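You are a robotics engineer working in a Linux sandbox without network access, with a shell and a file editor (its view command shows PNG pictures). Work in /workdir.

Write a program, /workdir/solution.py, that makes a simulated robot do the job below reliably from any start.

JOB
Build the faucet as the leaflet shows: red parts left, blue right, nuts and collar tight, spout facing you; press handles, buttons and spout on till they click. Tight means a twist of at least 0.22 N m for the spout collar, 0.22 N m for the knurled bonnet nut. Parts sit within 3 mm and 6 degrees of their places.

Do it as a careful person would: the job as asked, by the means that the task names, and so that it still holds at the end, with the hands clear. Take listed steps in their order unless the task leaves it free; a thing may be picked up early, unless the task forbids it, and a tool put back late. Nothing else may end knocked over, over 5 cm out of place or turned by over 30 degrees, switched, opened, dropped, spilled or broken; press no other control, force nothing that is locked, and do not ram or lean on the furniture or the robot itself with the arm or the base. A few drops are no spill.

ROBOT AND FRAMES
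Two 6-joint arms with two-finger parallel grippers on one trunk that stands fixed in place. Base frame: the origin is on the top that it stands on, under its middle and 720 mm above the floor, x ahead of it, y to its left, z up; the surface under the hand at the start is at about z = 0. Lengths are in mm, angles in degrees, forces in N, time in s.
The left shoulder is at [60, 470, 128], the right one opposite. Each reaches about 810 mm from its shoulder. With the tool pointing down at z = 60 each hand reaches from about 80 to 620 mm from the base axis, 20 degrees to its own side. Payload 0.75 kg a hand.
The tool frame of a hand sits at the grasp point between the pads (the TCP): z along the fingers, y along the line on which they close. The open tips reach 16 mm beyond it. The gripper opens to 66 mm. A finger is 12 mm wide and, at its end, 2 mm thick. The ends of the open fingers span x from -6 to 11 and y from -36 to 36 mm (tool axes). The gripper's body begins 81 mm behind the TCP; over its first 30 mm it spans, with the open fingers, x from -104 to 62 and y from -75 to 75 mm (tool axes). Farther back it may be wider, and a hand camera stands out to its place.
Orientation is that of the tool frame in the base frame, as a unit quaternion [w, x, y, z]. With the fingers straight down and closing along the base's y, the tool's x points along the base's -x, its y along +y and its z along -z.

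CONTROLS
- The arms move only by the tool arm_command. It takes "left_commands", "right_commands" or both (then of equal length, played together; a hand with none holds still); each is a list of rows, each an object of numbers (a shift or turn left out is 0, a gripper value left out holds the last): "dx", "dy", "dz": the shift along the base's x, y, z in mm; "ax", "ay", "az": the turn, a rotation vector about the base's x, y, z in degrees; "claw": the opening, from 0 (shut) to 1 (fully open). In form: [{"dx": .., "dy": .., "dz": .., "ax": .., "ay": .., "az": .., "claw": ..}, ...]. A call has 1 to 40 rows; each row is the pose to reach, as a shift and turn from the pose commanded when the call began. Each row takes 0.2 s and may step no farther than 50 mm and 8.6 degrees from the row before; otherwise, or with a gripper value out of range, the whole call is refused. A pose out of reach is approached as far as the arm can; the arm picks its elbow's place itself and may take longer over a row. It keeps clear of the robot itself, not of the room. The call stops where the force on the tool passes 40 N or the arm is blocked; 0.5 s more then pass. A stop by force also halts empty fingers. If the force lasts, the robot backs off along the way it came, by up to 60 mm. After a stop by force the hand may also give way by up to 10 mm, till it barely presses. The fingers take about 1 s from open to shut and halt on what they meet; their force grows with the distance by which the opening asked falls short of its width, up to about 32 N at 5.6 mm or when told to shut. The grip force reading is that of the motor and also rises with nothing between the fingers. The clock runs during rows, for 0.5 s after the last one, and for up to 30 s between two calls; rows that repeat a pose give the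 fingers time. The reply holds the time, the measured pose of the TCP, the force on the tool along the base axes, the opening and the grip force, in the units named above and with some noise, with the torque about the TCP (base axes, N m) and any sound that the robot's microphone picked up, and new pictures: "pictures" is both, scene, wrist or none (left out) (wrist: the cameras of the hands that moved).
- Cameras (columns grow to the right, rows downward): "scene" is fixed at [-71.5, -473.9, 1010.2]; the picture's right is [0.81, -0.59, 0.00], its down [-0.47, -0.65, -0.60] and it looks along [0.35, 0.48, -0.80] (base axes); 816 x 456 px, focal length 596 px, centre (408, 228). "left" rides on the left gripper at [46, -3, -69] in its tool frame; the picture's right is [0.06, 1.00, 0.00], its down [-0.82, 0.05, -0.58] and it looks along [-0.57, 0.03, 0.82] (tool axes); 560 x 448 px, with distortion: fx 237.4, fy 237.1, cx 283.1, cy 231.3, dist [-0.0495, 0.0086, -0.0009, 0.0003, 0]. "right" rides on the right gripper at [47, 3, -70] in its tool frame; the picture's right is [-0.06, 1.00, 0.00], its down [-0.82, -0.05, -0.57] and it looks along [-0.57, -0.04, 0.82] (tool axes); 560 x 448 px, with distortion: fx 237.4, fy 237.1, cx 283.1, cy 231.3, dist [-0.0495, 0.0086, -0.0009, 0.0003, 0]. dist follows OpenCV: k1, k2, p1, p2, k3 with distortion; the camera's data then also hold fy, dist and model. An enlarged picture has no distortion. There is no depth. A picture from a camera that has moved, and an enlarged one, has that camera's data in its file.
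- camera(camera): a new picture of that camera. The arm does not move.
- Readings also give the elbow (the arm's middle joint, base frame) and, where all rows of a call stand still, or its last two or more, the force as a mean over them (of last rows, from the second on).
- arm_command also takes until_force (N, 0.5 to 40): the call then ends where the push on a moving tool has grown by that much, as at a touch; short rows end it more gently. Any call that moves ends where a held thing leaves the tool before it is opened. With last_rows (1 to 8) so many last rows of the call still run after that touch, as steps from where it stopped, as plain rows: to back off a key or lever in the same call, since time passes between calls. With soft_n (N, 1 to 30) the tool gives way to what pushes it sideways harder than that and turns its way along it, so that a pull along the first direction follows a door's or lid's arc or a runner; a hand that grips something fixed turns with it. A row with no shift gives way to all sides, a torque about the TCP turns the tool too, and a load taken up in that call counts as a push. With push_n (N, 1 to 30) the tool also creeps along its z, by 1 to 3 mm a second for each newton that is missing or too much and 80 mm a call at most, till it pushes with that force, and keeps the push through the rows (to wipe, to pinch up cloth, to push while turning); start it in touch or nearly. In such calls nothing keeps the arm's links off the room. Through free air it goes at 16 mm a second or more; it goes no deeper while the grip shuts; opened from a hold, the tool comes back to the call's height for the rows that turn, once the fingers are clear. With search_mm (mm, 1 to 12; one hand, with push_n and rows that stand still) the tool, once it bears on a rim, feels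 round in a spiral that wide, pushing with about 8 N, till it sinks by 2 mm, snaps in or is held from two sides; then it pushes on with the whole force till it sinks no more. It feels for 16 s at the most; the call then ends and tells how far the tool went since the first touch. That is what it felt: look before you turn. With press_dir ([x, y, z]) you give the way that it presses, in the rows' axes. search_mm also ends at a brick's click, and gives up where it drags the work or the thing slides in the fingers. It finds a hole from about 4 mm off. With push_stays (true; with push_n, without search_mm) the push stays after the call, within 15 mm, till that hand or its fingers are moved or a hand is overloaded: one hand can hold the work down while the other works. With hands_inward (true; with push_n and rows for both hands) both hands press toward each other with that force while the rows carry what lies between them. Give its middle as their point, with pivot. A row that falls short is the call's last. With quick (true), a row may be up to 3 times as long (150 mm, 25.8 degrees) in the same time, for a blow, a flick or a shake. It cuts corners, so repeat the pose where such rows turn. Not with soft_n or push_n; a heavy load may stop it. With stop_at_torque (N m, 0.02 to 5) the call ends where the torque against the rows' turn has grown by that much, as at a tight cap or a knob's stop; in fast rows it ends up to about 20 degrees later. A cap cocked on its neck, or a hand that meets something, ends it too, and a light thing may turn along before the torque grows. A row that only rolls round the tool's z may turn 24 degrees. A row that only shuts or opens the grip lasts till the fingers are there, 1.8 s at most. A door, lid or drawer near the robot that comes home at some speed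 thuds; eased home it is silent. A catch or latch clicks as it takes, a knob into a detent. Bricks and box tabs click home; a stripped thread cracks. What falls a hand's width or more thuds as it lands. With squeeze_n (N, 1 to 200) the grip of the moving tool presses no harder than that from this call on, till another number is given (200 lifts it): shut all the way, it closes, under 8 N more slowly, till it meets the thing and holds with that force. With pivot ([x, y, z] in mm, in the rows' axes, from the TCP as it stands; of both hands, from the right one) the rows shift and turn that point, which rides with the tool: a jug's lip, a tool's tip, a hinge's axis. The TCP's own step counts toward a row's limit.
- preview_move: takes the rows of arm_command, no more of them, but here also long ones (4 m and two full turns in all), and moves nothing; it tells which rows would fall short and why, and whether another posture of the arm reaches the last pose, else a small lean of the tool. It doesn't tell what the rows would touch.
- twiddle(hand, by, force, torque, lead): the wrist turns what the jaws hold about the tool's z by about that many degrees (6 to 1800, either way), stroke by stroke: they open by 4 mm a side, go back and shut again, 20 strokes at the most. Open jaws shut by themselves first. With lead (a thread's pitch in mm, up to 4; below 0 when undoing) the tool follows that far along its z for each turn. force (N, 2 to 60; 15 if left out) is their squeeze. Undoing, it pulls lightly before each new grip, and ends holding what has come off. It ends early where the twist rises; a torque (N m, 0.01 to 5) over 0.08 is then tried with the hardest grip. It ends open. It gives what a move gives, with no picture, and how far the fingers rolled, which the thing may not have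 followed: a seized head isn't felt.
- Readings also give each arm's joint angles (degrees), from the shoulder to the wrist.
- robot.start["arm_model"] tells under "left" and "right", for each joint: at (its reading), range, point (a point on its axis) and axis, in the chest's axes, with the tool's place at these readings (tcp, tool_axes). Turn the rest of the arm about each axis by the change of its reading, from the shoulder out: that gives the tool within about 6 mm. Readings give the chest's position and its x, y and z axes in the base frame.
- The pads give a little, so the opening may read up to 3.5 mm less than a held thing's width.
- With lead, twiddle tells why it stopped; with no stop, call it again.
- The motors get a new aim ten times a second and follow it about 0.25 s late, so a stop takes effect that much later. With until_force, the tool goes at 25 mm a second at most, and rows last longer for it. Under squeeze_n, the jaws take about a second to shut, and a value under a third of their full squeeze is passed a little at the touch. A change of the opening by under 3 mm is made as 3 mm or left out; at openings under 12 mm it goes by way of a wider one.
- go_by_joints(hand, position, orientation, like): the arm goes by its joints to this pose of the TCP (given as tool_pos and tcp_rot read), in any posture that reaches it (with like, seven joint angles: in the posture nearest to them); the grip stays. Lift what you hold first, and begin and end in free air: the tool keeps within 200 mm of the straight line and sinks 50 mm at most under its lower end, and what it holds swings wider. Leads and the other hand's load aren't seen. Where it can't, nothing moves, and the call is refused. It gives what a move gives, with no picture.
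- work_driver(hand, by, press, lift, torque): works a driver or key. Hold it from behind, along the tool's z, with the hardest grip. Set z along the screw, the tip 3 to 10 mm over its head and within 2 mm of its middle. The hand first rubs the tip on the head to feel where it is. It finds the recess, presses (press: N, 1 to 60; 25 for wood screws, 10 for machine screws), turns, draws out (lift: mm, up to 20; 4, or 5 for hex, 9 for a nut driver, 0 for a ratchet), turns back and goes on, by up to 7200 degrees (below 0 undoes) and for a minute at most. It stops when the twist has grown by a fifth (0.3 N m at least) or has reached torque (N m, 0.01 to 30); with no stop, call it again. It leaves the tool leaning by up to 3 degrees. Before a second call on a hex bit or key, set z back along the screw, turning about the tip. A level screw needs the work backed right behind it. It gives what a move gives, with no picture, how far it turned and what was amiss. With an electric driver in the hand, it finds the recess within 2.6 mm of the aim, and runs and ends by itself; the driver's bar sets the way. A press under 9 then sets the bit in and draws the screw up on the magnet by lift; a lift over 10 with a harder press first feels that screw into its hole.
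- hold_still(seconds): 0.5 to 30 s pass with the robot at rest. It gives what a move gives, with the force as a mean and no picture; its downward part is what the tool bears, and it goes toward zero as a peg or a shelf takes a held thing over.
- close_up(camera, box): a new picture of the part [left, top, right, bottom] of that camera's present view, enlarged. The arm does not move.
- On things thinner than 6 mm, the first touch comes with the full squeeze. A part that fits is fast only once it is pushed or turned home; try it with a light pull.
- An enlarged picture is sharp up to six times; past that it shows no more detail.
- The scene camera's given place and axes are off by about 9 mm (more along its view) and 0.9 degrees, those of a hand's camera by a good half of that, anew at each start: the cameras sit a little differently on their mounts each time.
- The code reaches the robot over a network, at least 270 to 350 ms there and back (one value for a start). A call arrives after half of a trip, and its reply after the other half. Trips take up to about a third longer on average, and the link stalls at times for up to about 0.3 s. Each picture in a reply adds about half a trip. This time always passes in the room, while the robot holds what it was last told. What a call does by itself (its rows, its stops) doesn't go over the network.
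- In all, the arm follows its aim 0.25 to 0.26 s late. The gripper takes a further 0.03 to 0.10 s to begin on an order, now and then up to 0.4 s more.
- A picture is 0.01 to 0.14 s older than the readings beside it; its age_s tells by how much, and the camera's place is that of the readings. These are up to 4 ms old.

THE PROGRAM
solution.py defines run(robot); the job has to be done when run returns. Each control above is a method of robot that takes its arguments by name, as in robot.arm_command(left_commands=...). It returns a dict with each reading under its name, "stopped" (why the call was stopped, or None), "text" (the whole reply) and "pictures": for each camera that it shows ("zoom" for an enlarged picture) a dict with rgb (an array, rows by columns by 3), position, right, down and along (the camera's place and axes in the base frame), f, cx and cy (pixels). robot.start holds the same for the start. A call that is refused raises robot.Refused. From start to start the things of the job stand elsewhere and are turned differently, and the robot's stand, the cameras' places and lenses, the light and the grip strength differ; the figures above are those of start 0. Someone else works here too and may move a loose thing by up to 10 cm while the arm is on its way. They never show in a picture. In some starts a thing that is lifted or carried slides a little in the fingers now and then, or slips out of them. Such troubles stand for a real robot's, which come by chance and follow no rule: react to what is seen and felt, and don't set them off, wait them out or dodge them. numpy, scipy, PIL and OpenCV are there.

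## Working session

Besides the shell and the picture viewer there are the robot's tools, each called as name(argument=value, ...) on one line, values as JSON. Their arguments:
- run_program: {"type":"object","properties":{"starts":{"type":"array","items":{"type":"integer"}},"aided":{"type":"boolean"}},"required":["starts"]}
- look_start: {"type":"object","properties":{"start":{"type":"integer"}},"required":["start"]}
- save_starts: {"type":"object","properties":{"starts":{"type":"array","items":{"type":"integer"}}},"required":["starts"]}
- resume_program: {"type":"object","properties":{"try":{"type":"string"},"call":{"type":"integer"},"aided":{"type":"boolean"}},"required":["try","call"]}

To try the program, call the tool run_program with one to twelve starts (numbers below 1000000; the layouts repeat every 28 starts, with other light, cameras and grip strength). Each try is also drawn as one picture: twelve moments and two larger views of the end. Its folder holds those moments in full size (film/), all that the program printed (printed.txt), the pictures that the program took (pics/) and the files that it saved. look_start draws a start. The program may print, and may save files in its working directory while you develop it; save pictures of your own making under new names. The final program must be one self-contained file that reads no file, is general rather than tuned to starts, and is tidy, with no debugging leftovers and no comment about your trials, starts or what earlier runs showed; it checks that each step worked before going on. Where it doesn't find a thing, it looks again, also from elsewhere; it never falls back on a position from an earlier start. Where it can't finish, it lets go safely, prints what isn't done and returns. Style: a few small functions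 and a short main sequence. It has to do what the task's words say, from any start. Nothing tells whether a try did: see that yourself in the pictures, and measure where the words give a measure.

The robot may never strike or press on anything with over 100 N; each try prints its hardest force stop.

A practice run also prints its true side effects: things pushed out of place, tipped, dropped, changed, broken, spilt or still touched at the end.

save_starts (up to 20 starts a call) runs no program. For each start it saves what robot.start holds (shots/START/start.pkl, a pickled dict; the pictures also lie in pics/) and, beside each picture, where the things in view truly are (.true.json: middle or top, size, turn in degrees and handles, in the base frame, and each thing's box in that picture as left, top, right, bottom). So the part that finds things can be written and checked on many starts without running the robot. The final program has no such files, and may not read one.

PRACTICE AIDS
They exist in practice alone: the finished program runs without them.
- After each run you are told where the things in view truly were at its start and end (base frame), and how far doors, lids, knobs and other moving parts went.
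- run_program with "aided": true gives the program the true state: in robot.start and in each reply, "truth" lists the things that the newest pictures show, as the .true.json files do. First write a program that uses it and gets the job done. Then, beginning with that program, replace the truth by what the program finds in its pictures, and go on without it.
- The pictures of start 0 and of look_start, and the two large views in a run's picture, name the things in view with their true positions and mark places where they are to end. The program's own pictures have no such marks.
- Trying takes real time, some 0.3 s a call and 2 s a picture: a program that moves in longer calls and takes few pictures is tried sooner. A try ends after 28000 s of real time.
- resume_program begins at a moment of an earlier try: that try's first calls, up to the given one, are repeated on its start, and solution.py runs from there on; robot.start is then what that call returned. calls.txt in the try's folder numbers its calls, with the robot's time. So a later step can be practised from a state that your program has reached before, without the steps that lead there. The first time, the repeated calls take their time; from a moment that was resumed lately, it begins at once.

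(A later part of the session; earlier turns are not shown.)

```bash
cd /workdir; cat dev/src/i_handle.py dev/src/e_world.py
```

```text
# ---------------------------------------------------------------- picking and placing

HEAVY = 4.2     # N as read, which is more than the spout weighs
DODGES = (0, 0), (0, 1.6), (0, -1.6), (1.6, 0), (-1.6, 0), (0, 2.8), (0, -2.8)      # along and across the closing line


def look_at(arm, thing):
    return arm.zoom(thing.cloud(), 22)


def recognise(world, arm, thing):
    """Makes sure from near by that a small part is what it seemed from afar, and rests as it seemed to."""
    kind, view = thing.kind, look_at(arm, thing)
    foot = np.r_[kind.middle(thing.pose)[:2], thing.cloud()[:, 2].min()]
    tries = [(other, thing.pose if other is kind else pose(foot)) for other in dict.fromkeys(KIT)
             if other.colour == kind.colour and other.waists]
    found = identify(view, tries, 1)
    if not found:
        raise Lost(thing, 'is not where it was seen')
    if found.kind is not kind or abs(found.pose[:3, 2] - thing.pose[:3, 2]).max() > 0.3:
        world.forget(thing)
        world.add(found)
        raise Trouble(f'the {kind.name} is not what it seemed')


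def approach(arm, thing, grip):
    """Brings the open fingers round a thing from just above it, looking at it on the way."""
    for shift in (6, 2, 2, 2):
        fit = fit_resting(look_at(arm, thing), thing.kind, thing.pose, shift)
        if fit.share < 0.24:
            raise Lost(thing, 'is not where it was seen')
        thing.pose = fit.pose
        if shift < 6 and norm((inv(thing.pose @ grip.tool) @ arm.tool())[:2, 3]) < 2:
            break
        arm.settle(*(backed(thing.pose @ grip.tool, grip.depth + more) for more in (24, 0)))
    arm.grip = grip
    if not arm.slide(backed(thing.pose @ grip.tool, 5), 6)['stopped']:
        arm.slide(thing.pose @ grip.tool, 2)
    if norm(difference(arm.tool(), thing.pose @ grip.tool)[:3]) > 6:
        raise Trouble(f'the hand does not get to the {thing.kind.name}')


def feel_load(arm):
    arm.load.pose = arm.load_pose()
    if not arm.feels(arm.grip):
        raise Lost(arm.load, 'is not between the fingers')


def check_load(arm):
    """Makes sure that the load is still between the fingers, and measures how it has slid or swung there."""
    feel_load(arm)
    kind, view, pads = arm.load.kind, look_at(arm, arm.load), arm.grip.pads
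    spread = 1.5, 0.7, 2, 0.2, 2, {15: 0, 90: 1.5, 360: 0.1}[kind.period]
    best = fit_thing(view, kind, arm.load_pose(), spread, pads)
    if best.share < 0.55:
        slides = (-5, -10) + (5, 10, 15, 20, 25) * (kind is SPOUT)
        slips = [pose((0, 0, slide)) for slide in slides] + [about('y', swing) for swing in (6, -6, 12, -12)]
        frames = [arm.tool() @ inv(arm.grip.tool)] + [arm.load_pose() @ pads @ slip @ inv(pads) for slip in slips]
        other = max((fit_thing(view, kind, frame, spread, pads) for frame in frames), key=lambda fit: fit.score)
        best = other if other.score > 1.2 * best.score else best
    if best.share > 0.35:
        arm.hold = inv(arm.tool()) @ best.pose


def take(world, thing, move):
    arm, grip, thing.pose = move.arm, move.grip, move.source
    arm.tried += [move.source @ grip.tool, move.goal @ grip.tool]
    travel(world, arm, backed(thing.pose @ grip.tool, grip.depth + 25), grip.opening)
    if thing.kind.waists:
        recognise(world, arm, thing)
    approach(arm, thing, grip)
    arm.set_opening(0, squeeze_n=HARDEST)
    arm.load, arm.hold, arm.origin = thing, inv(arm.tool()) @ thing.pose, thing.pose
    arm.free_level = thing.pose[2, 3] + thing.kind.sunk + LIFT
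    feel_load(arm)


def draw_out(arm):
    """Draws the spout out of its hole. It has to be upright for that, or it binds and takes the block along, which
    shows in its weight. The joints' friction cancels between a move up and one down."""
    upright, forces = pose(carry(arm.origin, (0, 0, 15)) - (0, 0, 15), (0, 0, heading(arm.origin[:, 0]))), []
    for height in (0, 22, 11):
        arm.slide(raised(upright, height) @ inv(arm.hold), 2)
        forces.append(arm.reading('force')[2])
    if np.mean(forces[1:]) < -HEAVY:
        arm.slide(upright @ inv(arm.hold), 2)
        arm.load.pose = arm.origin
        let_go(arm)
        raise Trouble('the spout binds in its hole')
    arm.slide(raised(upright, SPOUT.sunk + 5) @ inv(arm.hold), 2)


def lift(arm):
    """Raises the load till it is seen to be free of what it stood on or in."""
    for _ in range(3):
        arm.slide(raised(arm.tool(), max(arm.free_level - arm.load_pose()[2, 3], 0)), 6)
        check_load(arm)
        if arm.load_pose()[2, 3] > arm.free_level - 14:
            break


def hover(world, arm, place):
    """Lifts the load and brings it to just over a place."""
    lift(arm)
    travel(world, arm, raised(place, LIFT) @ inv(arm.hold))
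    arm.free_level = place[2, 3] + LIFT
    check_load(arm)
    arm.settle(*(raised(place, height) @ inv(arm.hold) for height in (25, 4)))
    feel_load(arm)


def press(arm, force, rows=3, **options):
    return arm.send([np.zeros(6)] * rows, push_n=force, press_dir=[0, 0, -1], **options)


def lower(arm, place, short):
    """Lets the load down to a place, or a little short of it, feeling for the way in wherever it meets something.
    The spout would slide in the fingers by that, so it is only tried straight."""
    def height():
        return arm.load_pose()[2, 3] - place[2, 3]

    searches = 0
    for _ in range(25):
        start = height()
        if start < 1 or arm.load.clicked or not arm.feels(arm.grip):
            return
        aim = max(start - 6, -1)
        arm.slide(raised(place, aim) @ inv(arm.hold), 2.5)
        if height() > max((start + aim) / 2, 1):
            start = height()
            press(arm, 5, 5)
            if height() > start - 1.5 and arm.feels(arm.grip):
                if searches:
                    check_load(arm)
                if height() < short:
                    return
                searches += 1
                if searches > 3 or tilt(arm.load_pose()) > 9 or arm.load.kind is SPOUT:
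                    break
                if press(arm, 8, search_mm=3 + searches)['stopped']:
                    place = pose(difference(arm.load_pose(), place)[:3] * (1, 1, 0)) @ place
    raise Trouble(f'the {arm.load.kind.name} does not go on')


def put_on(world, arm, entry, place, short):
    """Lets the load down from where it meets the work to its place. If it catches, it is brought on a little aside."""
    jaws = about('z', heading((place @ inv(arm.hold))[:, 1]))
    for dodge in DODGES:
        shift = pose(carry(jaws, (*dodge, 0)))
        try:
            hover(world, arm, shift @ entry)
            lower(arm, shift @ place, short)
            if arm.load.kind is SPOUT and arm.feels(arm.grip):
                check_load(arm)
                if arm.load_pose()[2, 3] > place[2, 3] + short + 2:
                    raise Trouble('the spout slides in the fingers')
            return
        except Trouble:
            if dodge is DODGES[-1] or not arm.feels(arm.grip):
                raise


def let_go(arm):
    """Eases off, opens the fingers and draws them back."""
    if arm.load and arm.feels(arm.grip):
        press(arm, 1)
    arm.set_opening(arm.grip.opening)
    start, depth, arm.load = arm.tool(), arm.grip.depth, None
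    for distance in (8, depth + 5, depth + 25):
        arm.slide(backed(start, distance), 6)
    arm.grip = None


def swivel(arm, turn):
    """Turns the held spout where it stands."""
    angles = np.linspace(0, turn, int(abs(turn) / 10) + 2)[1:]
    arm.follow([arm.joints_for(swivelled(arm.origin, angle) @ inv(arm.hold)) for angle in angles], 5)
    arm.load.pose = swivelled(arm.origin, turn)


def put_aside(world, arm, spot):
    """Sets the load down on the table, or turns the spout to a spot's heading."""
    thing, kind = arm.load, arm.load.kind
    if thing.in_hole():
        swivel(arm, wrap(heading(spot[:, 0]) - heading(thing.pose[:, 0])))
    else:
        hover(world, arm, spot)
        press(arm, 2, 6)
        thing.pose = moved(spot, difference(arm.load_pose(), spot) * (1, 1, 0, 0, 0, 1))
        if kind is HANDLE and kind.leans(spot):
            thing.pose = kind.resting(kind.middle(thing.pose) * (1, 1, 0), heading(spot[:, 2]), kind.rest(spot))
    let_go(arm)


def put_back(world, arm):
    """Returns the load to where it was taken. Failing that, it is lowered till it rests on something."""
    try:
        put_on(world, arm, raised(arm.origin, arm.load.kind.sunk), arm.origin, 8)
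        arm.load.pose = arm.origin
    except Trouble:
        for _ in range(4):
            feel_load(arm)
            press(arm, 2, 25)
    let_go(arm)


def sight_spout(world, spout):
    """Finds which way the upright spout points, from where all of it can be seen."""
    arm = world.arms[int(spout.pose[1, 3] < 0)]
    travel(world, arm, viewpoint(world, arm, carry(spout.pose, (30, 0, 150)), 240, 25), FULL_OPENING)
    for angles in ([0], range(0, 360, 20)):
        frames = [swivelled(spout.pose, angle) for angle in angles]
        view = arm.zoom(np.vstack([carry(frame, SPOUT.cloud) for frame in frames]))
        fit = max((fit_thing(view, SPOUT, frame, (4, 4, 1.5, 0.7, 0.7, 7)) for frame in frames), key=lambda fit: fit.score)
        if fit.share > 0.45:
            spout.pose = fit.pose
            return
    raise Lost(spout, 'is not where it was seen')


def fetch(world, thing, place, lift):
    """Gets a thing into a hand that can put it at a place, by way of other spots if need be."""
    for _ in range(7):
        if thing.in_hole():
            sight_spout(world, thing)
        move, direct = plan(world, thing, place, lift)
        take(world, thing, move)
        if direct and thing.in_hole():
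            draw_out(move.arm)
        if direct:
            return move
        put_aside(world, move.arm, move.goal)
    raise Trouble(f'the {thing.kind.name} could not be brought within reach')


# ---------------------------------------------------------------- the workplace and ways through it

POST = np.vstack([tube(62, 0, 50), tube(52, 50, 110)] + [tube(32, z, z + 40) - (0.25 * (z - 110), 0, 0) for z in range(110, 600, 40)])
ARM_BASE = np.vstack([tube(102, 0, 20), tube(58, 20, 80), tube(48, 80, 170)])
WALL = grid(np.arange(-100, 760, 12), [0], np.arange(0, 620, 12))
FENCE = grid([745], np.arange(-1000, 900, 12), np.arange(0, 620, 12))
UNKNOWN = grid(np.arange(120, 760, 12), np.arange(-800, 760, 12), [0])


class World:
    """The arms, the slab's pose and the things that have been found."""

    def __init__(self, robot):
        link = Link(robot)
        self.arms = [Arm(link, 'left'), Arm(link, 'right')]
        self.slab = None
        self.things, self.pictures = [], []
        self.wall = -585        # the table is known to be free this far to the right
        self.ceiling = 268      # the height of what may stand on it unseen
        self.lost_at = None

    def bounds(self):
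        """How far to the right and to the left parts are looked for."""
        return max(self.wall + 15, self.slab[1, 3] - 700), min(770, self.slab[1, 3] + 700)

    def missing(self, wanted=KIT):
        kinds = [thing.kind for thing in self.things]
        return [kind for kind in dict.fromkeys(wanted) if kinds.count(kind) < max(KIT.count(kind), 1)]

    def add(self, thing):
        """Keeps a find, unless it is known already or surer ones make up the kit. The block comes with the spout."""
        twins = [twin for twin in self.things if twin.kind is thing.kind and not twin.fitted]
        if all(norm(twin.pose[:2, 3] - thing.pose[:2, 3]) > 45 for twin in twins):
            surplus = not self.missing([thing.kind])
            self.things += [thing] + [Thing(SPOUT, thing.pose @ SOCKET)] * (thing.kind is BLOCK and not surplus)
            if surplus:
                self.things.remove(thing if thing.kind is BLOCK else min(twins + [thing], key=lambda twin: twin.share))

    def forget(self, thing):
        if not thing.fitted and not thing.clicked:
            self.lost_at = thing.pose[:3, 3]
            self.things = [other for other in self.things if other is not thing]

    def fixtures(self, slab=SLAB_CLOUD):
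        clouds = [POST] + [ARM_BASE + arm.shoulder * (1, 1, 0) for arm in self.arms]
        return clouds if self.slab is None else clouds + [carry(self.slab, slab)]

    def obstacles(self, without=()):
        clouds = [FENCE, WALL + (0, self.wall, 0), *self.fixtures()]
        clouds += [thing.bulk() for thing in self.things if thing not in without]
        return cKDTree(np.vstack(clouds + [UNKNOWN + (0, 0, self.ceiling)] * bool(self.ceiling)))


def clearance(obstacles, points, most=40):
    return min(obstacles.query(points, distance_upper_bound=most)[0].min(), most)


def overhead(arm, tool, height):
    """Joint angles that lift the tool to a height, drawn toward the shoulder as far as it has to be."""
    tool = raised(tool, max(height - tool[2, 3], 0))
    inward = (arm.shoulder - tool[:3, 3]) * (1, 1, 0)
    options = np.array([arm.joints_for(pose(share * inward) @ tool) for share in np.arange(0, 0.6, 0.02)])
    allowed = np.clip(options, LOWEST, HIGHEST)
    return allowed[np.argmin(norm(options - allowed, axis=1) + 0.1 * np.arange(len(options)))]


def fly(world, arm, goal, opening=None):
    """Takes the hand to a pose over the lowest way that is clear."""
    obstacles, start = world.obstacles([arm.load]), arm.tool()
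    load = carry(arm.hold, arm.load.kind.cloud) if arm.load else np.zeros((0, 3))

    def room(tool):
        points = np.vstack([arm.body(tool, max(arm.opening(), opening or 0)), carry(tool, load)])
        return min(clearance(obstacles, points), points[:, 2].min())

    ends, choices = np.array([room(start), room(goal)]), []
    for height in (0, 130, 180, 240, 300, 350, 400, 460)[int(norm(difference(goal, start)[:2]) > 60):]:
        route = [arm.joints(), overhead(arm, start, height), overhead(arm, goal, height), arm.joints_for(goal)]
        tools = [arm.tool(joints) for a, b in zip(route, route[1:])
                 for joints in np.linspace(a, b, int(abs(b - a).max() / 3) + 2)]
        away = np.array([[norm(tool[:3, 3] - end[:3, 3]) for end in (start, goal)] for tool in tools])
        needed = np.minimum((ends + away / 4).min(1), 30)
        choices.append((min(room(tool) - need for tool, need in zip(tools, needed)), route))
        if choices[-1][0] > -4:
            break
    arm.follow(max(choices, key=lambda choice: choice[0])[1][1:], 28 if arm.load else 32, opening)
    if norm(arm.tool()[:3, 3] - goal[:3, 3]) > 14:
        arm.slide(goal)


def park(world, arm):
    home = pose(arm.shoulder * (1, 1, 0) + (280, -20 * arm.sign, 350)) @ DOWN
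    fly(world, arm, home)


def travel(world, arm, goal, opening=None):
    for other in world.arms:
        if other is not arm and other.sign * other.tool()[1, 3] < 380:
            park(world, other)
    fly(world, arm, goal, opening)


def viewpoint(world, arm, target, distance, out=0, aside=0, roll=0):
    """A free pose from which the camera has the target above the fingers, near the leans asked for."""
    bearing, obstacles = about('z', heading(target - arm.shoulder)), world.obstacles()
    sight = arm.mount()[:3, 3], np.array([-0.17, 0, 0.985])
    changes = grid(np.arange(-20, 71, 10), (0, -15, 15), (0, -30, 30, -60, 60, -90, 90), (1, 1.2, 1.45, 1.75, 2.1, 2.5))
    for more, side, turn, scale in changes[np.argsort(abs(changes - (0, 0, 0, 1)) @ (1, 1, 0.3, 70))]:
        tool = bearing @ about('y', -out - more + 10) @ about('x', aside + side) @ DOWN @ about('z', roll + turn)
        tool[:3, 3] = target - carry(tool, sight[0] + sight[1] * distance * scale)
        if arm.reaches(tool) and tool[2, 3] > world.ceiling + 32:
            points = arm.body(tool, FULL_OPENING)
            if clearance(obstacles, points) > 28 and points[:, 2].min() > 30:
                return tool
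    raise Trouble(f'no place to look from at {np.round(target)}')
```

```bash
cd /workdir; cat dev/src/j_build.py dev/src/c_parts.py dev/src/f_calib.py
```

```text
# ---------------------------------------------------------------- fitting the parts

TIGHT = 0.4                         # N m as read, which includes the wrist's friction
RUN_DOWN, RUN_TURN = 5.5, 1100      # how far a ring sinks along its thread, and turns for that
STROKE = 130                        # of the wrist, to either side
# How far over home a part comes to rest by its joint, and how much higher it may stick.
SHORT = {'loose': (0, 8), 'thread': (RUN_DOWN, 3), 'snap': (3, 3), 'lock': (3, 12)}


@dataclass
class Seat:
    """Where a part goes. Heights are those of its foot over the slab."""
    kind: Kind
    along: float
    home: float
    entry: float            # where it first meets the work
    joint: str = 'loose'
    turn: float = 0

    def pose(self, world):
        return world.slab @ pose((0, self.along, self.home), (0, 0, self.turn))


SEATS = [Seat(PLATE, 0, 0, 40, turn=90), Seat(COLLAR, 0, 12, 40, 'thread'),
         Seat(RED_CARTRIDGE, SIDE, 2, 27), Seat(BLUE_CARTRIDGE, -SIDE, 2, 27),
         *(Seat(NUT, along, 12.5, 68, 'thread') for along in (SIDE, -SIDE)),
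         *(Seat(DOME, along, 12, 68) for along in (SIDE, -SIDE)),
         *(Seat(HANDLE, along, 46, 68, 'snap') for along in (SIDE, -SIDE)),
         Seat(RED_BUTTON, SIDE, 73, 80, 'snap'), Seat(BLUE_BUTTON, -SIDE, 73, 80, 'snap'),
         Seat(SPOUT, 0, 11, 40, 'lock', 180)]


def sight_on_seat(arm, kind, place, rise):
    """Fits a part to a new picture of its place. It may have caught on the way there, by up to a rise."""
    view, spin = arm.zoom(carry(place, kind.cloud), 22 + rise / 2), {15: 0, 90: 25, 360: 4}[kind.period]
    fits = [fit_thing(view, kind, place, (2, 2, 3, 3, 3, spin))]
    for height in np.arange(4, rise + 4, 8) if fits[0].share < 0.42 else ():
        fits.append(fit_thing(view, kind, raised(place, height), (2, 2, 3, 8, 8, spin)))
    return max(fits, key=lambda fit: fit.score)


def look_in_block(world):
    """Finds the block anew, and the spout if that still stands in it."""
    world.things = [thing for thing in world.things if thing.kind is not BLOCK]
    search(world, [BLOCK], world.lost_at)
    for spout in [thing for thing in world.things if thing.kind is SPOUT]:
        try:
            sight_spout(world, spout)
        except Lost:
            world.things.remove(spout)


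def choose(world, seat):
    """The loose part for a seat; of a pair, one that is on it already, or else the one on that side."""
    wanted, place = [seat.kind], seat.pose(world)
    if world.missing(wanted) and world.lost_at is not None and norm(world.lost_at[:2] - place[:2, 3]) < 60:
        arm = world.arms[int(place[1, 3] < 0)]
        travel(world, arm, viewpoint(world, arm, place[:3, 3], 200, 10), FULL_OPENING)
        fit = sight_on_seat(arm, seat.kind, place, seat.entry - seat.home)
        if fit.share > 0.45:
            world.add(Thing(seat.kind, fit.pose))
    if SPOUT in world.missing(wanted):
        look_in_block(world)
    if world.missing(wanted):
        search(world, wanted, world.lost_at)
    loose = [thing for thing in world.things if thing.kind is seat.kind and not thing.fitted]
    if not loose:
        raise Trouble(f'the {seat.kind.name} was not found')
    return max(loose, key=lambda thing: (norm(difference(thing.pose, place)[:2]) < 25, thing.pose[1, 3] * seat.along))


def press_home(arm):
    """Presses the load down, harder and harder, till it clicks."""
    for force in (12, 20, 28):
        if not arm.load.clicked and arm.feels(arm.grip):
            press(arm, force, 8)


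def inspect(arm, thing, place, rise):
    """Looks whether a part sits at a place."""
    fit = sight_on_seat(arm, thing.kind, place, rise)
    if fit.share < 0.3:
        raise Lost(thing, 'is not on its seat')
    off = difference(fit.pose, place)
    if norm(off[:2]) > 4 or off[2] > 5 or norm(off[3:5]) > 6:
        thing.pose = fit.pose
        raise Trouble(f'the {thing.kind.name} does not sit right')


def lock_spout(world, spout):
    """Swivels the spout on its shank till it faces the robot, and only then presses it home, since that locks it."""
    for _ in range(5):
        if spout.clicked:
            break
        sight_spout(world, spout)
        turn = np.clip(wrap(heading(-world.slab[:, 0]) - heading(spout.pose[:, 0])), -90, 90)
        source, goal = (Site(world.obstacles([spout]), SPOUT, swivelled(spout.pose, angle), 0) for angle in (0, turn))
        move = best_move(world, source, [goal])
        if move.arm is None:
            raise Trouble('the spout cannot be gripped on its shank')
        take(world, spout, move)
        swivel(move.arm, turn)
        if abs(turn) < 4:
            press_home(move.arm)
        let_go(move.arm)


def fit_part(world, seat):
    """Puts a part on its seat, and returns it."""
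    thing, rise = choose(world, seat), seat.entry - seat.home
    if not thing.clicked:
        move = fetch(world, thing, seat.pose(world), rise + LIFT)
        arm, place = move.arm, raised(move.goal, SHORT[seat.joint][0])
        put_on(world, arm, raised(move.goal, rise), place, SHORT[seat.joint][1])
        if seat.joint == 'snap':
            press_home(arm)
        thing.pose = move.goal if thing.clicked else place
        let_go(arm)
        if seat.joint == 'lock':
            lock_spout(world, thing)
        elif not thing.clicked:
            inspect(arm, thing, place, rise)
    if seat.joint in ('snap', 'lock') and not thing.clicked:
        raise Trouble(f'the {thing.kind.name} did not click')
    thing.fitted = True
    return thing


def nip(arm):
    """Turns a snug ring on in small steps with the hardest grip; true once the twist is high enough."""
    arm.set_opening(0, squeeze_n=HARDEST)
    for _ in range(14):
        arm.roll(5, rest=3)
        if arm.reading('moment')[2] > TIGHT:
            return True
        if arm.joints()[5] > HIGHEST[5] - 5:
            break
    return False


def tighten(world, thing):
    """Runs a ring down its thread, stroke by stroke, till it is tight."""
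    grip, site = grips(thing.kind)[0], Site(world.obstacles([thing]), thing.kind, thing.pose, 0)
    arm = min(world.arms, key=lambda arm: site.handiest(arm, grip)[0])
    thing.pose = site.handiest(arm, grip)[1]
    travel(world, arm, backed(thing.pose @ grip.tool, grip.depth + 25), grip.opening)
    approach(arm, thing, grip)
    for _ in range(12):
        start = arm.tool(np.r_[arm.joints_for(thing.pose @ grip.tool)[:5], -STROKE])
        arm.slide(backed(arm.tool(), 24))
        arm.settle(backed(start, 24), start, 2)
        arm.set_opening(0, squeeze_n=15)
        if not arm.feels(grip):
            raise Trouble(f'the {thing.kind.name} is not on its thread')
        snug = arm.roll(2 * STROKE, stop_at_torque=0.15)['stopped']
        before, thing.turned = thing.turned, thing.turned + arm.joints()[5] + STROKE
        thing.pose = raised(thing.pose, np.ptp(np.minimum([before, thing.turned], RUN_TURN)) * -RUN_DOWN / RUN_TURN)
        if snug and thing.turned < 0.7 * RUN_TURN:
            arm.roll(-35)
        elif snug and nip(arm):
            return let_go(arm)
        arm.set_opening(grip.opening)
    raise Trouble(f'the {thing.kind.name} does not get tight')


# ---------------------------------------------------------------- the job

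def free_hands(world):
    """Puts back a loose part that a hand still holds, opens the fingers and draws them clear."""
    for arm in world.arms:
        if arm.load and not arm.feels(arm.grip):
            arm.load.pose = arm.load_pose()
            world.forget(arm.load)
        elif arm.load and not arm.load.clicked:
            put_back(world, arm)
        if arm.grip:
            let_go(arm)


def persist(world, step, *arguments):
    """Does a step. After a mishap it frees the hands and does the step again."""
    for arm in world.arms:
        arm.tried = []
    for attempts_left in range(11, -1, -1):
        try:
            free_hands(world)
            return step(world, *arguments)
        except MISHAPS as trouble:
            if isinstance(trouble, Lost):
                world.forget(trouble.thing)
            if not attempts_left:
                raise
            print(f'Trying again: {trouble}.')


def finish(world):
    for arm in world.arms:
        park(world, arm)


def build(world, seat):
    thing = persist(world, fit_part, seat)
    if seat.joint == 'thread':
        persist(world, tighten, thing)


def run(robot):
    world, to_do = World(robot), list(SEATS)
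    try:
        persist(world, survey)
        while to_do:
            build(world, to_do[0])
            to_do.pop(0)
    except MISHAPS as trouble:
        print(f'Giving up: {trouble}. Not done: {", ".join(seat.kind.name for seat in to_do)}.')
    with contextlib.suppress(*MISHAPS):
        persist(world, finish)


# ---------------------------------------------------------------- the things

SLAB_HEIGHT, SIDE = 50, 100
SLAB_EDGES = np.vstack([
    frame_of(-46, SIDE, 8.35, 20.35, RED, 3), frame_of(-46, -SIDE, 8.35, 20.35, BLUE, 3),
    ring(10.8, 27, -YELLOW, y=SIDE), ring(8.85, 40, -YELLOW), ring(10.8, 27, -YELLOW, y=-SIDE)])
SHANKS = np.vstack([tube(15, 0, 40)] + [tube(15, 0, 27) + (0, y, 0) for y in (-SIDE, SIDE)])
TRIMMINGS = np.vstack([SHANKS] + [box((-55, y - 21, -1), (-37, y + 21, 0)) for y in (-SIDE, SIDE)])
SLAB_RIM = frame_of(0, 0, 59.5, 169.2, COOL, 9)
SLAB_RIM[:, 9:] = np.cross(UP, SLAB_RIM[:, 3:6])
SLAB_CLOUD = np.vstack([box((-60, -170, -30), (60, 170, 0), 5), SHANKS]
                       + [box((-80, y - 20, -SLAB_HEIGHT), (80, y + 20, -29), 5) for y in (-140, 140)])


def slab_edges(eye):
    return np.vstack([SLAB_EDGES, SLAB_RIM])


def plate_edges(eye):
    """The plate's x axis points to its square end."""
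    round_end = ring(27.4, 12, CHROME, x=-107, count=72)[20:53]
    corners = ring(11.4, 12, CHROME, x=123, y=16, count=40)[1:10], ring(11.4, 12, CHROME, x=123, y=-16, count=40)[31:]
    sides = [line((-105 * s, -27.4 * s, 12), (105 * s, -27.4 * s, 12), CHROME, 24) for s in (1, -1)]
    holes = [ring(15.7, 12, -CHROME, x=x, count=24) for x in (-SIDE, 0, SIDE)]
    return np.vstack([round_end, *corners, *sides, *holes, line((134.4, -15, 12), (134.4, 15, 12), CHROME, 6)])


COLLAR_EDGES = Lathe((14.7, 0), (20.5, 0), (20.5, 28), (14.7, 28))
NUT_EDGES = Lathe((14.5, 0), (18.6, 0), (18.4, 19), (8.9, 19), (8.9, 14.6), (14.5, 14.6))
DOME_EDGES = Lathe((20.2, 0), (24.8, 0), (24.3, 20), (23.5, 24.5), (21.3, 28.5), (17.7, 31), (12, 32), (9.2, 32),
                   (9.2, 27.5), (15, 25), (20.2, 18))
CARTRIDGE_EDGES = Lathe((0, 0), (9.2, 0), (10.2, 1), (10.2, 25.8), (8.45, 25.8), (8.45, 39.4), (5.85, 39.4),
                        (5.85, 64.5), (4.75, 66), (0, 66), grooves=((10.2, 5), (10.2, 19)))
BUTTON_EDGES = Lathe((0, 0), (6, 0), (6, 7.4), (10.55, 7.4), (10.55, 15.8), (7, 17.5), (0, 18.5))
HUB_EDGES = Lathe((6.8, 0), (12.8, 0), (12.7, 33.4), (12.1, 34), (6.6, 34), (6.6, 26.6), (0, 26.6), (0, 21), (6.8, 21))
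SPOKE_EDGES = Lathe((0, 10), (4.2, 10), (4.2, 21), (5.9, 23.5), (5.9, 26.5), (4.6, 28.8), (0, 29.1))
SPOKES = [about('z', angle) @ pose((0, 0, 26), (0, 90, 0)) for angle in (0, 90, 180, 270)]


def handle_edges(eye):
    hub, spokes = HUB_EDGES(eye), np.vstack([placed(SPOKE_EDGES, spoke)(eye) for spoke in SPOKES])[::2]
    for spoke in SPOKES:
        hub = hub[~SPOKE_EDGES.hides(carry(inv(spoke), hub[:, :3]), carry(inv(spoke), eye))]
    return np.vstack([hub, spokes[~HUB_EDGES.hides(spokes[:, :3], eye)]])


def spout_axis(step):
    """The middle line of the spout, from the top of its sleeve to its outlet, which lies toward x."""
    arc, riser = np.arange(0, np.pi + 0.15, step / 55), np.arange(78, 154, step)
    x, z = np.r_[0 * riser, 55 - 55 * np.cos(arc)], np.r_[riser, 154.5 + 55 * np.sin(arc)]
    return np.c_[x, 0 * x, z]


SLEEVE_EDGES = Lathe((0, 29.5), (13.8, 29.5), (13.8, 69.5), (9, 79), (0, 79), upto=74)
OUTLET_EDGES = placed(Lathe((0, 0), (10.5, 0), (10.5, 16.5), (8.9, 16.5), (8.9, 30), (0, 30), upto=17), pose((110, 0, 126)))


def spout_edges(eye):
    rows, middle = np.vstack([SLEEVE_EDGES(eye), OUTLET_EDGES(eye), pipe(spout_axis(4), 8.9, eye)]), spout_axis(4) - eye
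    sights = rows[:, :3] - eye
    along = unit(sights) @ middle.T
    behind = (norm(middle, axis=1) ** 2 - along ** 2 < 8 ** 2) & (along < norm(sights, axis=1, keepdims=True) - 10)
    return rows[~behind.any(1)]


def block_edges(eye):
    holes = [ring(radius, 22, -LIGHT, x, y, 12) for x, radius in ((-86, 10.5), (-23, 6)) for y in (-27.5, 27.5)]
    return np.vstack([frame_of(-55.5, 0, 54, 49.5, LIGHT, 8, 22), frame_of(82, 0, 26, 49.5, LIGHT, 8, 39), *holes])


def leaflet_edges(eye):
    corners = (134, 210, 265), (0, 210, 0), (0, -210, 0), (134, -210, 265)
    return np.vstack([line(a, b, COOL, 30, (-1, 0, 0.5)) for a, b in zip(corners, corners[1:])])


@dataclass(eq=False)
class Kind:
    name: str
    colour: str
    mark: float             # height at which that shows
    cloud: np.ndarray
    edges: object
    grip: tuple = ()        # height for the middle of the pads, and the opening that is read there
    waists: tuple = ()      # the same for turning it over, each with the leans of the hand that it allows
    rests: tuple = (0,)     # leans of its axis at which it can rest
    offset: float = 3.5     # of its axis along the tool's x
    spins: tuple = (0,)     # turns of the hand about its axis that suit it
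    period: int = 15        # the least turn about its axis that makes no difference
    roll: float = 0         # its turn about its axis when it lies
    sunk: float = 0         # how deep it stands in its holder

    @property
    def height(self):
        return self.cloud[:, 2].max()

    @property
    def round(self):
        return self.period < 90

    def rest(self, frame):
        return min(self.rests, key=lambda lean: abs(lean - tilt(frame)))

    def leans(self, frame):
        """Whether it must be leaning on something, or lies too unevenly to tell."""
        return abs(tilt(frame) - self.rest(frame)) > 6 or self is SPOUT and self.rest(frame) > 0

    def middle(self, frame):
        """The point about which it turns on a level top."""
        return carry(frame, (0, 0, self.height / 2 * (self.rest(frame) > 0)))

    def resting(self, place, bearing=0, lean=0):
        """Its pose on a level top, with its middle over a place."""
        frame = about('z', bearing) @ about('y', lean) @ about('z', self.roll * (lean != 0))
        return pose(place - np.r_[self.middle(frame)[:2], carry(frame, self.cloud)[:, 2].min()]) @ frame


ASKEW = 35, 45, 55, 66, 78, 90, 102, 114, 125, 135, 157, 180


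def cartridge(colour):
    return Kind(f'{colour} cartridge', colour, 14, np.vstack([tube(10, 0, 39), tube(6, 39, 66)]), CARTRIDGE_EDGES,
                (52, 10.5), [(19, 19.4, ASKEW), (50, 10.5, ASKEW)], (0, 90))


def button(colour):
    return Kind(f'{colour} button', colour, 14, np.vstack([tube(6, 0, 7), tube(10.5, 7, 18.5)]), BUTTON_EDGES,
                (18.8, 19.3), [(11, 19.3, ASKEW)], (0, 90, 180))


PLATE = Kind('deck plate', 'grey', 12, box((-135, -28, 0), (135, 28, 12)), plate_edges, (11, 55.2), spins=(0, 180), period=360)
COLLAR = Kind('collar', 'grey', 26, tube(21, 0, 28), COLLAR_EDGES, (16, 40.3), [(14, 40.3, ASKEW)], (0, 90), 0)
NUT = Kind('nut', 'brass', 14, tube(19, 0, 19), NUT_EDGES, (13, 36.3), [(9.5, 36.3, ASKEW)], (0, 90, 180), 0)
DOME = Kind('dome', 'grey', 27, tube(24.5, 0, 32), DOME_EDGES, (12, 48.1), [(13, 48.1, ASKEW)], (0, 90, 180))
HANDLE_CLOUD = np.vstack([tube(12.5, 0, 34)] + [carry(spoke, tube(5.7, 16, 28)) for spoke in SPOKES])
HANDLE = Kind('handle', 'grey', 28, HANDLE_CLOUD, handle_edges, (30, 27.3),
              [(26, 30, (12, 24, 34)), (8, 24.6, ASKEW[6:])], (0, 61.5, 180), 4, (45,), 90, 45)
RED_CARTRIDGE, BLUE_CARTRIDGE = cartridge('red'), cartridge('blue')
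RED_BUTTON, BLUE_BUTTON = button('red'), button('blue')
SPOUT_CLOUD = np.vstack([tube(8, 0, 29), tube(14, 29, 72), tube(10.5, 126, 143) + (110, 0, 0)]
                        + [spout_axis(7) + 9 * side for side in np.r_[np.eye(3), -np.eye(3)]])
SPOUT_BERTH = np.vstack([tube(16, 0, z + 11) + (x, 0, 0) for x, _, z in spout_axis(14)[5:]])
SPOUT = Kind('spout', '', 0, SPOUT_CLOUD, spout_edges, (150, 17), rests=(0, 90), period=360, roll=90, sunk=29)
BLOCK_CLOUD = np.vstack([box((-110, -50, 0), (-2, 50, 22)), box((-2, -50, 0), (56, 50, 12)), box((56, -50, 0), (108, 50, 39))])
BLOCK = Kind('block', 'pale', 25, BLOCK_CLOUD, block_edges, period=360)
LEAFLET_CLOUD = np.array([(x + (134 - x) * z / 265, y, z) for x, y, z in grid((0, 193), range(-210, 211, 10), range(0, 271, 9))])
LEAFLET = Kind('leaflet', '', 0, LEAFLET_CLOUD, leaflet_edges)
SOCKET = pose((83, 0, 10), (0, 0, -90)) @ about('y', 2)
KIT = (BLOCK, PLATE, RED_CARTRIDGE, BLUE_CARTRIDGE, RED_BUTTON, BLUE_BUTTON, NUT, NUT, COLLAR, DOME, DOME, HANDLE, HANDLE)


@dataclass(eq=False)
class Thing:
    kind: Kind
    pose: np.ndarray
    share: float = 1        # of its edges that were seen when it was found
    fitted: bool = False
    clicked: bool = False
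    turned: float = 0       # how far it has been screwed on

    def cloud(self):
        return carry(self.pose, self.kind.cloud)

    def in_hole(self):
        return self.kind.sunk and not self.kind.rest(self.pose)

    def bulk(self):
        """The room that the hands keep out of. They come from above, so that includes all under the spout's bend."""
        return carry(self.pose, SPOUT_BERTH) if self.in_hole() else self.cloud()


def fit_thing(view, kind, frame, spread, origin=np.eye(4)):
    """Fits a thing's pose. The spread is along and about the axes of origin, which is given in the thing's frame."""
    fit = locate(view, placed(kind.edges, inv(origin)), frame @ origin, spread)
    fit.pose = fit.pose @ inv(origin)
    return fit


def fit_resting(view, kind, frame, shift, rise=0.5):
    """Fits a thing that may have slid and turned on a level top."""
    lying = 0 < kind.rest(frame) < 180
    turn = shift * (3.5 if lying or kind is HANDLE else 0 if kind.round else 0.05 if kind is SPOUT else 0.4)
    spread = (shift, shift, shift / 2, shift, shift, shift) if kind.leans(frame) else (shift, shift, rise, 0.3, 0.3, turn)
    return fit_thing(view, kind, frame, spread, inv(frame) @ pose(kind.middle(frame)))


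# ---------------------------------------------------------------- calibration

def note_sighting(arm, view, fit, joints, floor):
    """Keeps the pose in the camera of the slab, or of the fingers if no joint angles are given."""
    spread = inv(fit.weight + 1e-3 * np.eye(6)) + np.diag(np.square(floor))
    arm.sightings.append((joints, inv(view.eye) @ fit.pose, np.linalg.cholesky(inv(spread)).T))


def calibrate(world):
    """Fits both arms' errors and the slab's place to all sightings."""
    def misses(values):
        slab = pose((*values[:2], SLAB_HEIGHT), (0, 0, values[2]))
        result = [(values[:3] - (290, 0, 0)) / (50, 500, 5)]
        for arm, error in zip(world.arms, values[3:].reshape(2, -1)):
            result.append(error / ERROR_SPREAD)
            for joints, seen, weight in arm.sightings:
                found = arm.mount(error) @ seen
                if joints is not None:
                    found = inv(slab) @ arm.tool(joints, error) @ found
                result.append(weight @ difference(found, pose()))
        return np.concatenate(result)

    start = np.r_[(290, 0) if world.slab is None else world.slab[:2, 3], 0, world.arms[0].error, world.arms[1].error]
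    values = least_squares(misses, start, loss='soft_l1', f_scale=2, x_scale='jac', max_nfev=8).x
    world.slab = pose((*values[:2], SLAB_HEIGHT), (0, 0, values[2]))
    for arm, error in zip(world.arms, values[3:].reshape(2, -1)):
        arm.error = error


def sight_fingers(arm, picture):
    view, rows = arm.view(picture, masked=False), finger_edges(arm.opening())
    guess = seek(view, lambda eye: rows, arm.tool(), (6, 6, 8, 0, 0, 0))
    fit = Fit(view, lambda eye: rows, guess, (6, 6, 6, 0.4, 0.4, 0.4))
    if fit.share > 0.5:
        note_sighting(arm, view, fit, None, (0.5, 0.3, 0.5, 0.5, 0.5, 0.5))
        arm.error[12:15] = (inv(fit.pose) @ view.eye)[:3, 3] - arm.mount(0 * arm.error)[:3, 3]
    return fit.share > 0.5


def sight_slab(world, arm, picture):
    view = arm.view(picture)
    known = sum(joints is not None for joints, _, _ in arm.sightings)
    guess = world.slab if known else spot_slab(view)
    scale = 1 if known < 3 else 0.3
    guess = seek(view, slab_edges, guess, np.array([12, 12, 12, 3, 3, 2.5]) * scale, rounds=7)
    fit = Fit(view, slab_edges, guess, (20, 20, 20, 5, 5, 5))
    good = fit.share > 0.42 and fit.count > 70
    if good:
        note_sighting(arm, view, fit, arm.joints(), (0.2, 0.2, 0.2, 0.04, 0.04, 0.04))
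        calibrate(world)
    return good


def study_slab(world, arm, looks):
    """Takes sightings of the slab: each look is a place along it, a distance, two leans and a roll."""
    for along, distance, out, aside, roll in looks:
        target = np.array([290, 60 * arm.sign - 60 + along, SLAB_HEIGHT]) if world.slab is None \
            else carry(world.slab, (-10, along * arm.sign, 0))
        travel(world, arm, viewpoint(world, arm, target, distance, out, aside * arm.sign, roll * arm.sign))
        picture = arm.picture()
        if sum(joints is None for joints, _, _ in arm.sightings) < 2:
            sight_fingers(arm, picture)
        sight_slab(world, arm, picture)
        world.pictures.append((arm, arm.joints(), picture))


HIGH_LOOKS = ((0, 370, 10, 0, -45), (0, 370, 10, -15, 40), (30, 370, 20, 15, -110), (0, 370, 25, 0, 110))
LOW_LOOKS = ((50, 200, 10, 0, -40), (0, 220, 10, 20, 60), (0, 200, 20, -20, -130), (-50, 200, 10, 0, 10),
             (50, 220, -10, 0, 130))
```

```bash
cd /workdir; cat dev/src/a_geo.py; cat dev/plans.py; cat dev/off.py; cat dev/showplan.py
```

```text
"""Builds the two-handle faucet of the leaflet with both arms. Lengths are in mm, angles in degrees.

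Each arm calibrates itself on pictures of the base slab. The hand cameras then find the parts, and
every part is measured before it is gripped, again in the fingers, and once more where it was put.
"""
import contextlib
import functools
import itertools
from dataclasses import dataclass

import cv2
import numpy as np
from scipy.ndimage import gaussian_filter1d
from scipy.optimize import least_squares
from scipy.spatial import cKDTree
from scipy.spatial.transform import Rotation


class Trouble(Exception):
    """A step did not work."""


class Lost(Trouble):
    """A thing is not where it was thought to be."""

    def __init__(self, thing, what):
        super().__init__(f'the {thing.kind.name} {what}')
        self.thing = thing


MISHAPS = Trouble, ValueError, IndexError, cv2.error       # the last three when a picture gives nothing to work on


# ---------------------------------------------------------------- poses (4 x 4)

inv, norm = np.linalg.inv, np.linalg.norm


def pose(place=(0, 0, 0), turn=(0, 0, 0)):
    result = np.eye(4)
    result[:3, :3] = cv2.Rodrigues(np.radians(np.array(turn, float)))[0]
    result[:3, 3] = place
    return result


def about(axis, angle):
    return pose(turn=np.eye(3)['xyz'.index(axis)] * angle)


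def raised(frame, height):
    return pose((0, 0, height)) @ frame


def swivelled(frame, angle):
    """A pose turned about the upright through its origin."""
    return moved(frame, np.array([0, 0, 0, 0, 0, angle]))


def carry(frame, points):
    return np.asarray(points, float) @ frame[:3, :3].T + frame[:3, 3]


def difference(goal, start):
    """The shift and the rotation vector, in base axes, that lead from one pose to another."""
    turn = Rotation.from_matrix(goal[:3, :3] @ start[:3, :3].T).as_rotvec(degrees=True)
    return np.r_[goal[:3, 3] - start[:3, 3], turn]


def moved(frame, step):
    result = pose(turn=step[3:]) @ frame
    result[:3, 3] = frame[:3, 3] + step[:3]
    return result


def strides(goal, start, shift, turn):
    """How many steps of at most a shift and a turn lie between two poses."""
    step = difference(goal, start)
    return int(max(norm(step[:3]) / shift, norm(step[3:]) / turn)) + 1


def heading(vector):
    return np.degrees(np.arctan2(vector[1], vector[0]))


def tilt(frame):
    return np.degrees(np.arccos(np.clip(frame[2, 2], -1, 1)))


def wrap(angle, period=360):
    return (angle + period / 2) % period - period / 2


def grid(*axes):
    return np.stack(np.meshgrid(*axes, indexing='ij'), -1).reshape(-1, len(axes))


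def box(low, high, step=8):
    """Points on the faces of a box."""
    points = grid(*(np.linspace(a, b, int((b - a) / step) + 2) for a, b in zip(low, high)))
    return points[((points == low) | (points == high)).any(1)]


def circle(radius, height, count=24):
    angle = np.arange(count) * 2 * np.pi / count
    return np.c_[radius * np.cos(angle), radius * np.sin(angle), np.full(count, height)]


def tube(radius, foot, top):
    """Points on a closed cylinder."""
    levels = [(radius, z) for z in np.linspace(foot, top, int((top - foot) / 8) + 2)]
    levels += [(r, top) for r in np.arange(2, radius, 8)]
    return np.vstack([circle(r, z, int(r * 0.8) + 4) for r, z in levels])
from off import *
import harness, copy
L=pickle.load(open('out/layouts.pkl','rb')); K={k.name:k for k in vars(F).values() if isinstance(k,Kind)}
def world_of(s):
    w=state(13,'surveyed')
    for a in w.arms: a.error=a.error*0; a.tried=[]
    c,T=L[s]; w.slab=pose((*c,50)); w.things=[Thing(K[n],p) for n,p in T]; w.ceiling=0; w.wall=min(-600,c[1]-700); w.pictures=[]
    for t in w.things:
        if s==12 and t.kind is RED_CARTRIDGE: t.pose=t.kind.resting((220,-464,0),15,90)
        if s==12 and t.kind is RED_BUTTON: t.pose=t.kind.resting((389,-503,0),0,180)
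        if s==20 and t.kind is RED_BUTTON: t.pose=t.kind.resting((288,-69,0),94,90)
    return w
if __name__=='__main__':
  for s in map(int,sys.argv[2:]):
    w=world_of(s); out=[]; t0=time.time()
    for seat in SEATS:
        c=[t for t in w.things if t.kind is seat.kind and not t.fitted]
        if sys.argv[1]!='all' and seat.kind.name.split()[-1][:3] not in sys.argv[1]:
            for t in c[:1]: t.pose=seat.pose(w); t.fitted=True
            continue
        if not c: w.things.append(Thing(seat.kind,seat.pose(w))); w.things[-1].fitted=True; continue
        t=max(c,key=lambda t:t.pose[1,3]*seat.along); o=seat.kind.name.split()[-1][:3]+':'
        for n in range(6):
            lift=seat.entry-seat.home+28
            try: m,direct=plan(w,t,seat.pose(w),lift)
            except Trouble: o+='FAIL'; break
            a,b=m.source@m.grip.tool,m.goal@m.grip.tool
            j3=min(m.arm.joints_for(x)[2] for x in(raised(a,45),raised(b,lift if direct else 0))); berth=min(norm(m.arm.body(x,m.grip.opening)-np.r_[m.arm.shoulder[:2],20],axis=1).min() for x in(a,b))
            o+=f"{m.arm.side[0].upper()}{m.cost:.0f}"+(f"/{180-tilt(m.grip.tool):.0f}" if tilt(m.grip.tool)<179 else '')+('w' if m.grip.width!=t.kind.grip[1] else '')+(f'[j{j3:.0f}]' if j3<55 else '')+(f'[b{berth:.0f}]' if berth<130 else '')+('' if direct else f'>({m.goal[0,3]:.0f},{m.goal[1,3]:.0f},{heading(m.goal[:,0]):.0f},t{tilt(m.goal):.0f})' if t.kind.period>300 or tilt(t.pose)>20 else '>'); t.pose=m.goal
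            if direct: break
        t.pose=seat.pose(w); t.fitted=True; out.append(o)
    print(s,f'x{w.slab[0,3]:.0f} y{w.slab[1,3]:.0f}',' '.join(out),'%.0fs'%(time.time()-t0),flush=True)
"""offline helpers"""
import sys,pickle,time; sys.path.insert(0,'/workdir/dev')
import numpy as np, cv2, build
build_src=build.source(); open('/workdir/dev/faucet.py','w').write(build_src)
import faucet as F
from faucet import *
from mont import mont
np.set_printoptions(precision=2,suppress=True,linewidth=190)
import glob
def rundir(n):
    a,_,b=str(n).partition(':'); return glob.glob(f'/workdir/runs/{int(a):03d}_start{b or "*"}')[0]
def metas(n): return pickle.load(open(rundir(n)+'/views.pkl','rb'))
def logs(n): return pickle.load(open(rundir(n)+'/log.pkl','rb'))
def state(n,name):
    import harness
    return harness.load(rundir(n)+f'/state_{name}.pkl')[1]
def getview(n,m,arm=None):
    p=dict(m['pic']); p['rgb']=cv2.imread(f"{rundir(n)}/v/{m['i']}.png")[...,::-1]
    tool=arm.tool(m['joints']) if arm else m['tool']
    v=View(p,tool@arm.mount() if arm else m['eye']); v.tool=tool
    for s in(1,-1): v.cover(carry(tool,(FINGER_OUTLINE+(0,m['opening']/2,0))*(1,s,1)))
    if 'dist' in p: v.free[-20:]=0
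    return v
def draw(v,model,T,im=None,reach=3):
    im=v.rgb.astype(np.uint8).copy() if im is None else im; rows,px,n=v.trace(model,T); off,ok,seen=find_edges(v,rows,px,n,reach)
    for u,k,o,g,s in zip(px,n,off,ok,seen):
        c=(0,255,0) if g and abs(o)<1 else (255,255,0) if g else (255,0,255) if s else (90,90,255)
        if abs(u).max()<2000: cv2.line(im,tuple(int(x) for x in np.round(u*16)),tuple(int(x) for x in np.round((u+2.5*k)*16)),c,1,cv2.LINE_AA,4)
    return im
from off import *
import plans
def show(w,t,seat,N=5):
    for a in w.arms: a.tried=[]
    for n in range(N):
        t0=time.time()
        try: m,direct=plan(w,t,seat.pose(w),seat.entry-seat.home+28)
        except Trouble as e: print('  FAIL',e,'%.0fs'%(time.time()-t0)); break
        T=m.source@m.grip.tool; ob=w.obstacles([t]); S=Site(ob,t.kind,m.source,28); G=Site(ob,t.kind,m.goal,28)
        print('  ',t.kind.name,m.arm.side,'cost %.1f (%.1f hid %.1f, %.1f) lean %.0f open %.0f h %.0f slant %.2f'%(m.cost,S.handiest(m.arm,m.grip)[0],S.hidden(m.arm,backed(T,m.grip.depth+25)),G.handiest(m.arm,m.grip)[0],180-tilt(m.grip.tool),m.grip.opening,m.grip.pads[2,3],T[2,1]),m.goal[:3,3].round(),'tilt %.0f'%tilt(m.goal),'%.0fs'%(time.time()-t0),flush=True)
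        t.pose=m.goal
        if t.kind.rest(t.pose)!=round(tilt(t.pose),1) and not direct: t.pose=t.kind.resting(t.kind.middle(t.pose)*(1,1,0),heading(t.pose[:,2]),t.kind.rest(t.pose))
        if direct: break
if __name__=='__main__':
  print(len(grips(SPOUT,False)))
  for r in ('42:122','42:129'):
    w=state(r,'spoutdrop'); M=metas(r); a=[m for m in M if m['tag']=='spoutlying'][2:4]
    f=fit_resting(getview(r,a[1]),SPOUT,spot_spout(getview(r,a[0])),12)
    t=[t for t in w.things if t.kind is SPOUT][0]; t.pose=f.pose; print(r); show(w,t,SEATS[-1])
  for r,s,kind,place,b,lean,seat in (('42:117','7',HANDLE,(417,-34,0),-59,61.5,8),('42:112','7',HANDLE,(431,-392,0),0,180,8)):
    w=state(r,s); t=min([t for t in w.things if t.kind is kind and not t.fitted],key=lambda t:norm(t.pose[:3,3]-place)); t.pose=kind.resting(place,b,lean); print(r); show(w,t,SEATS[seat])
```

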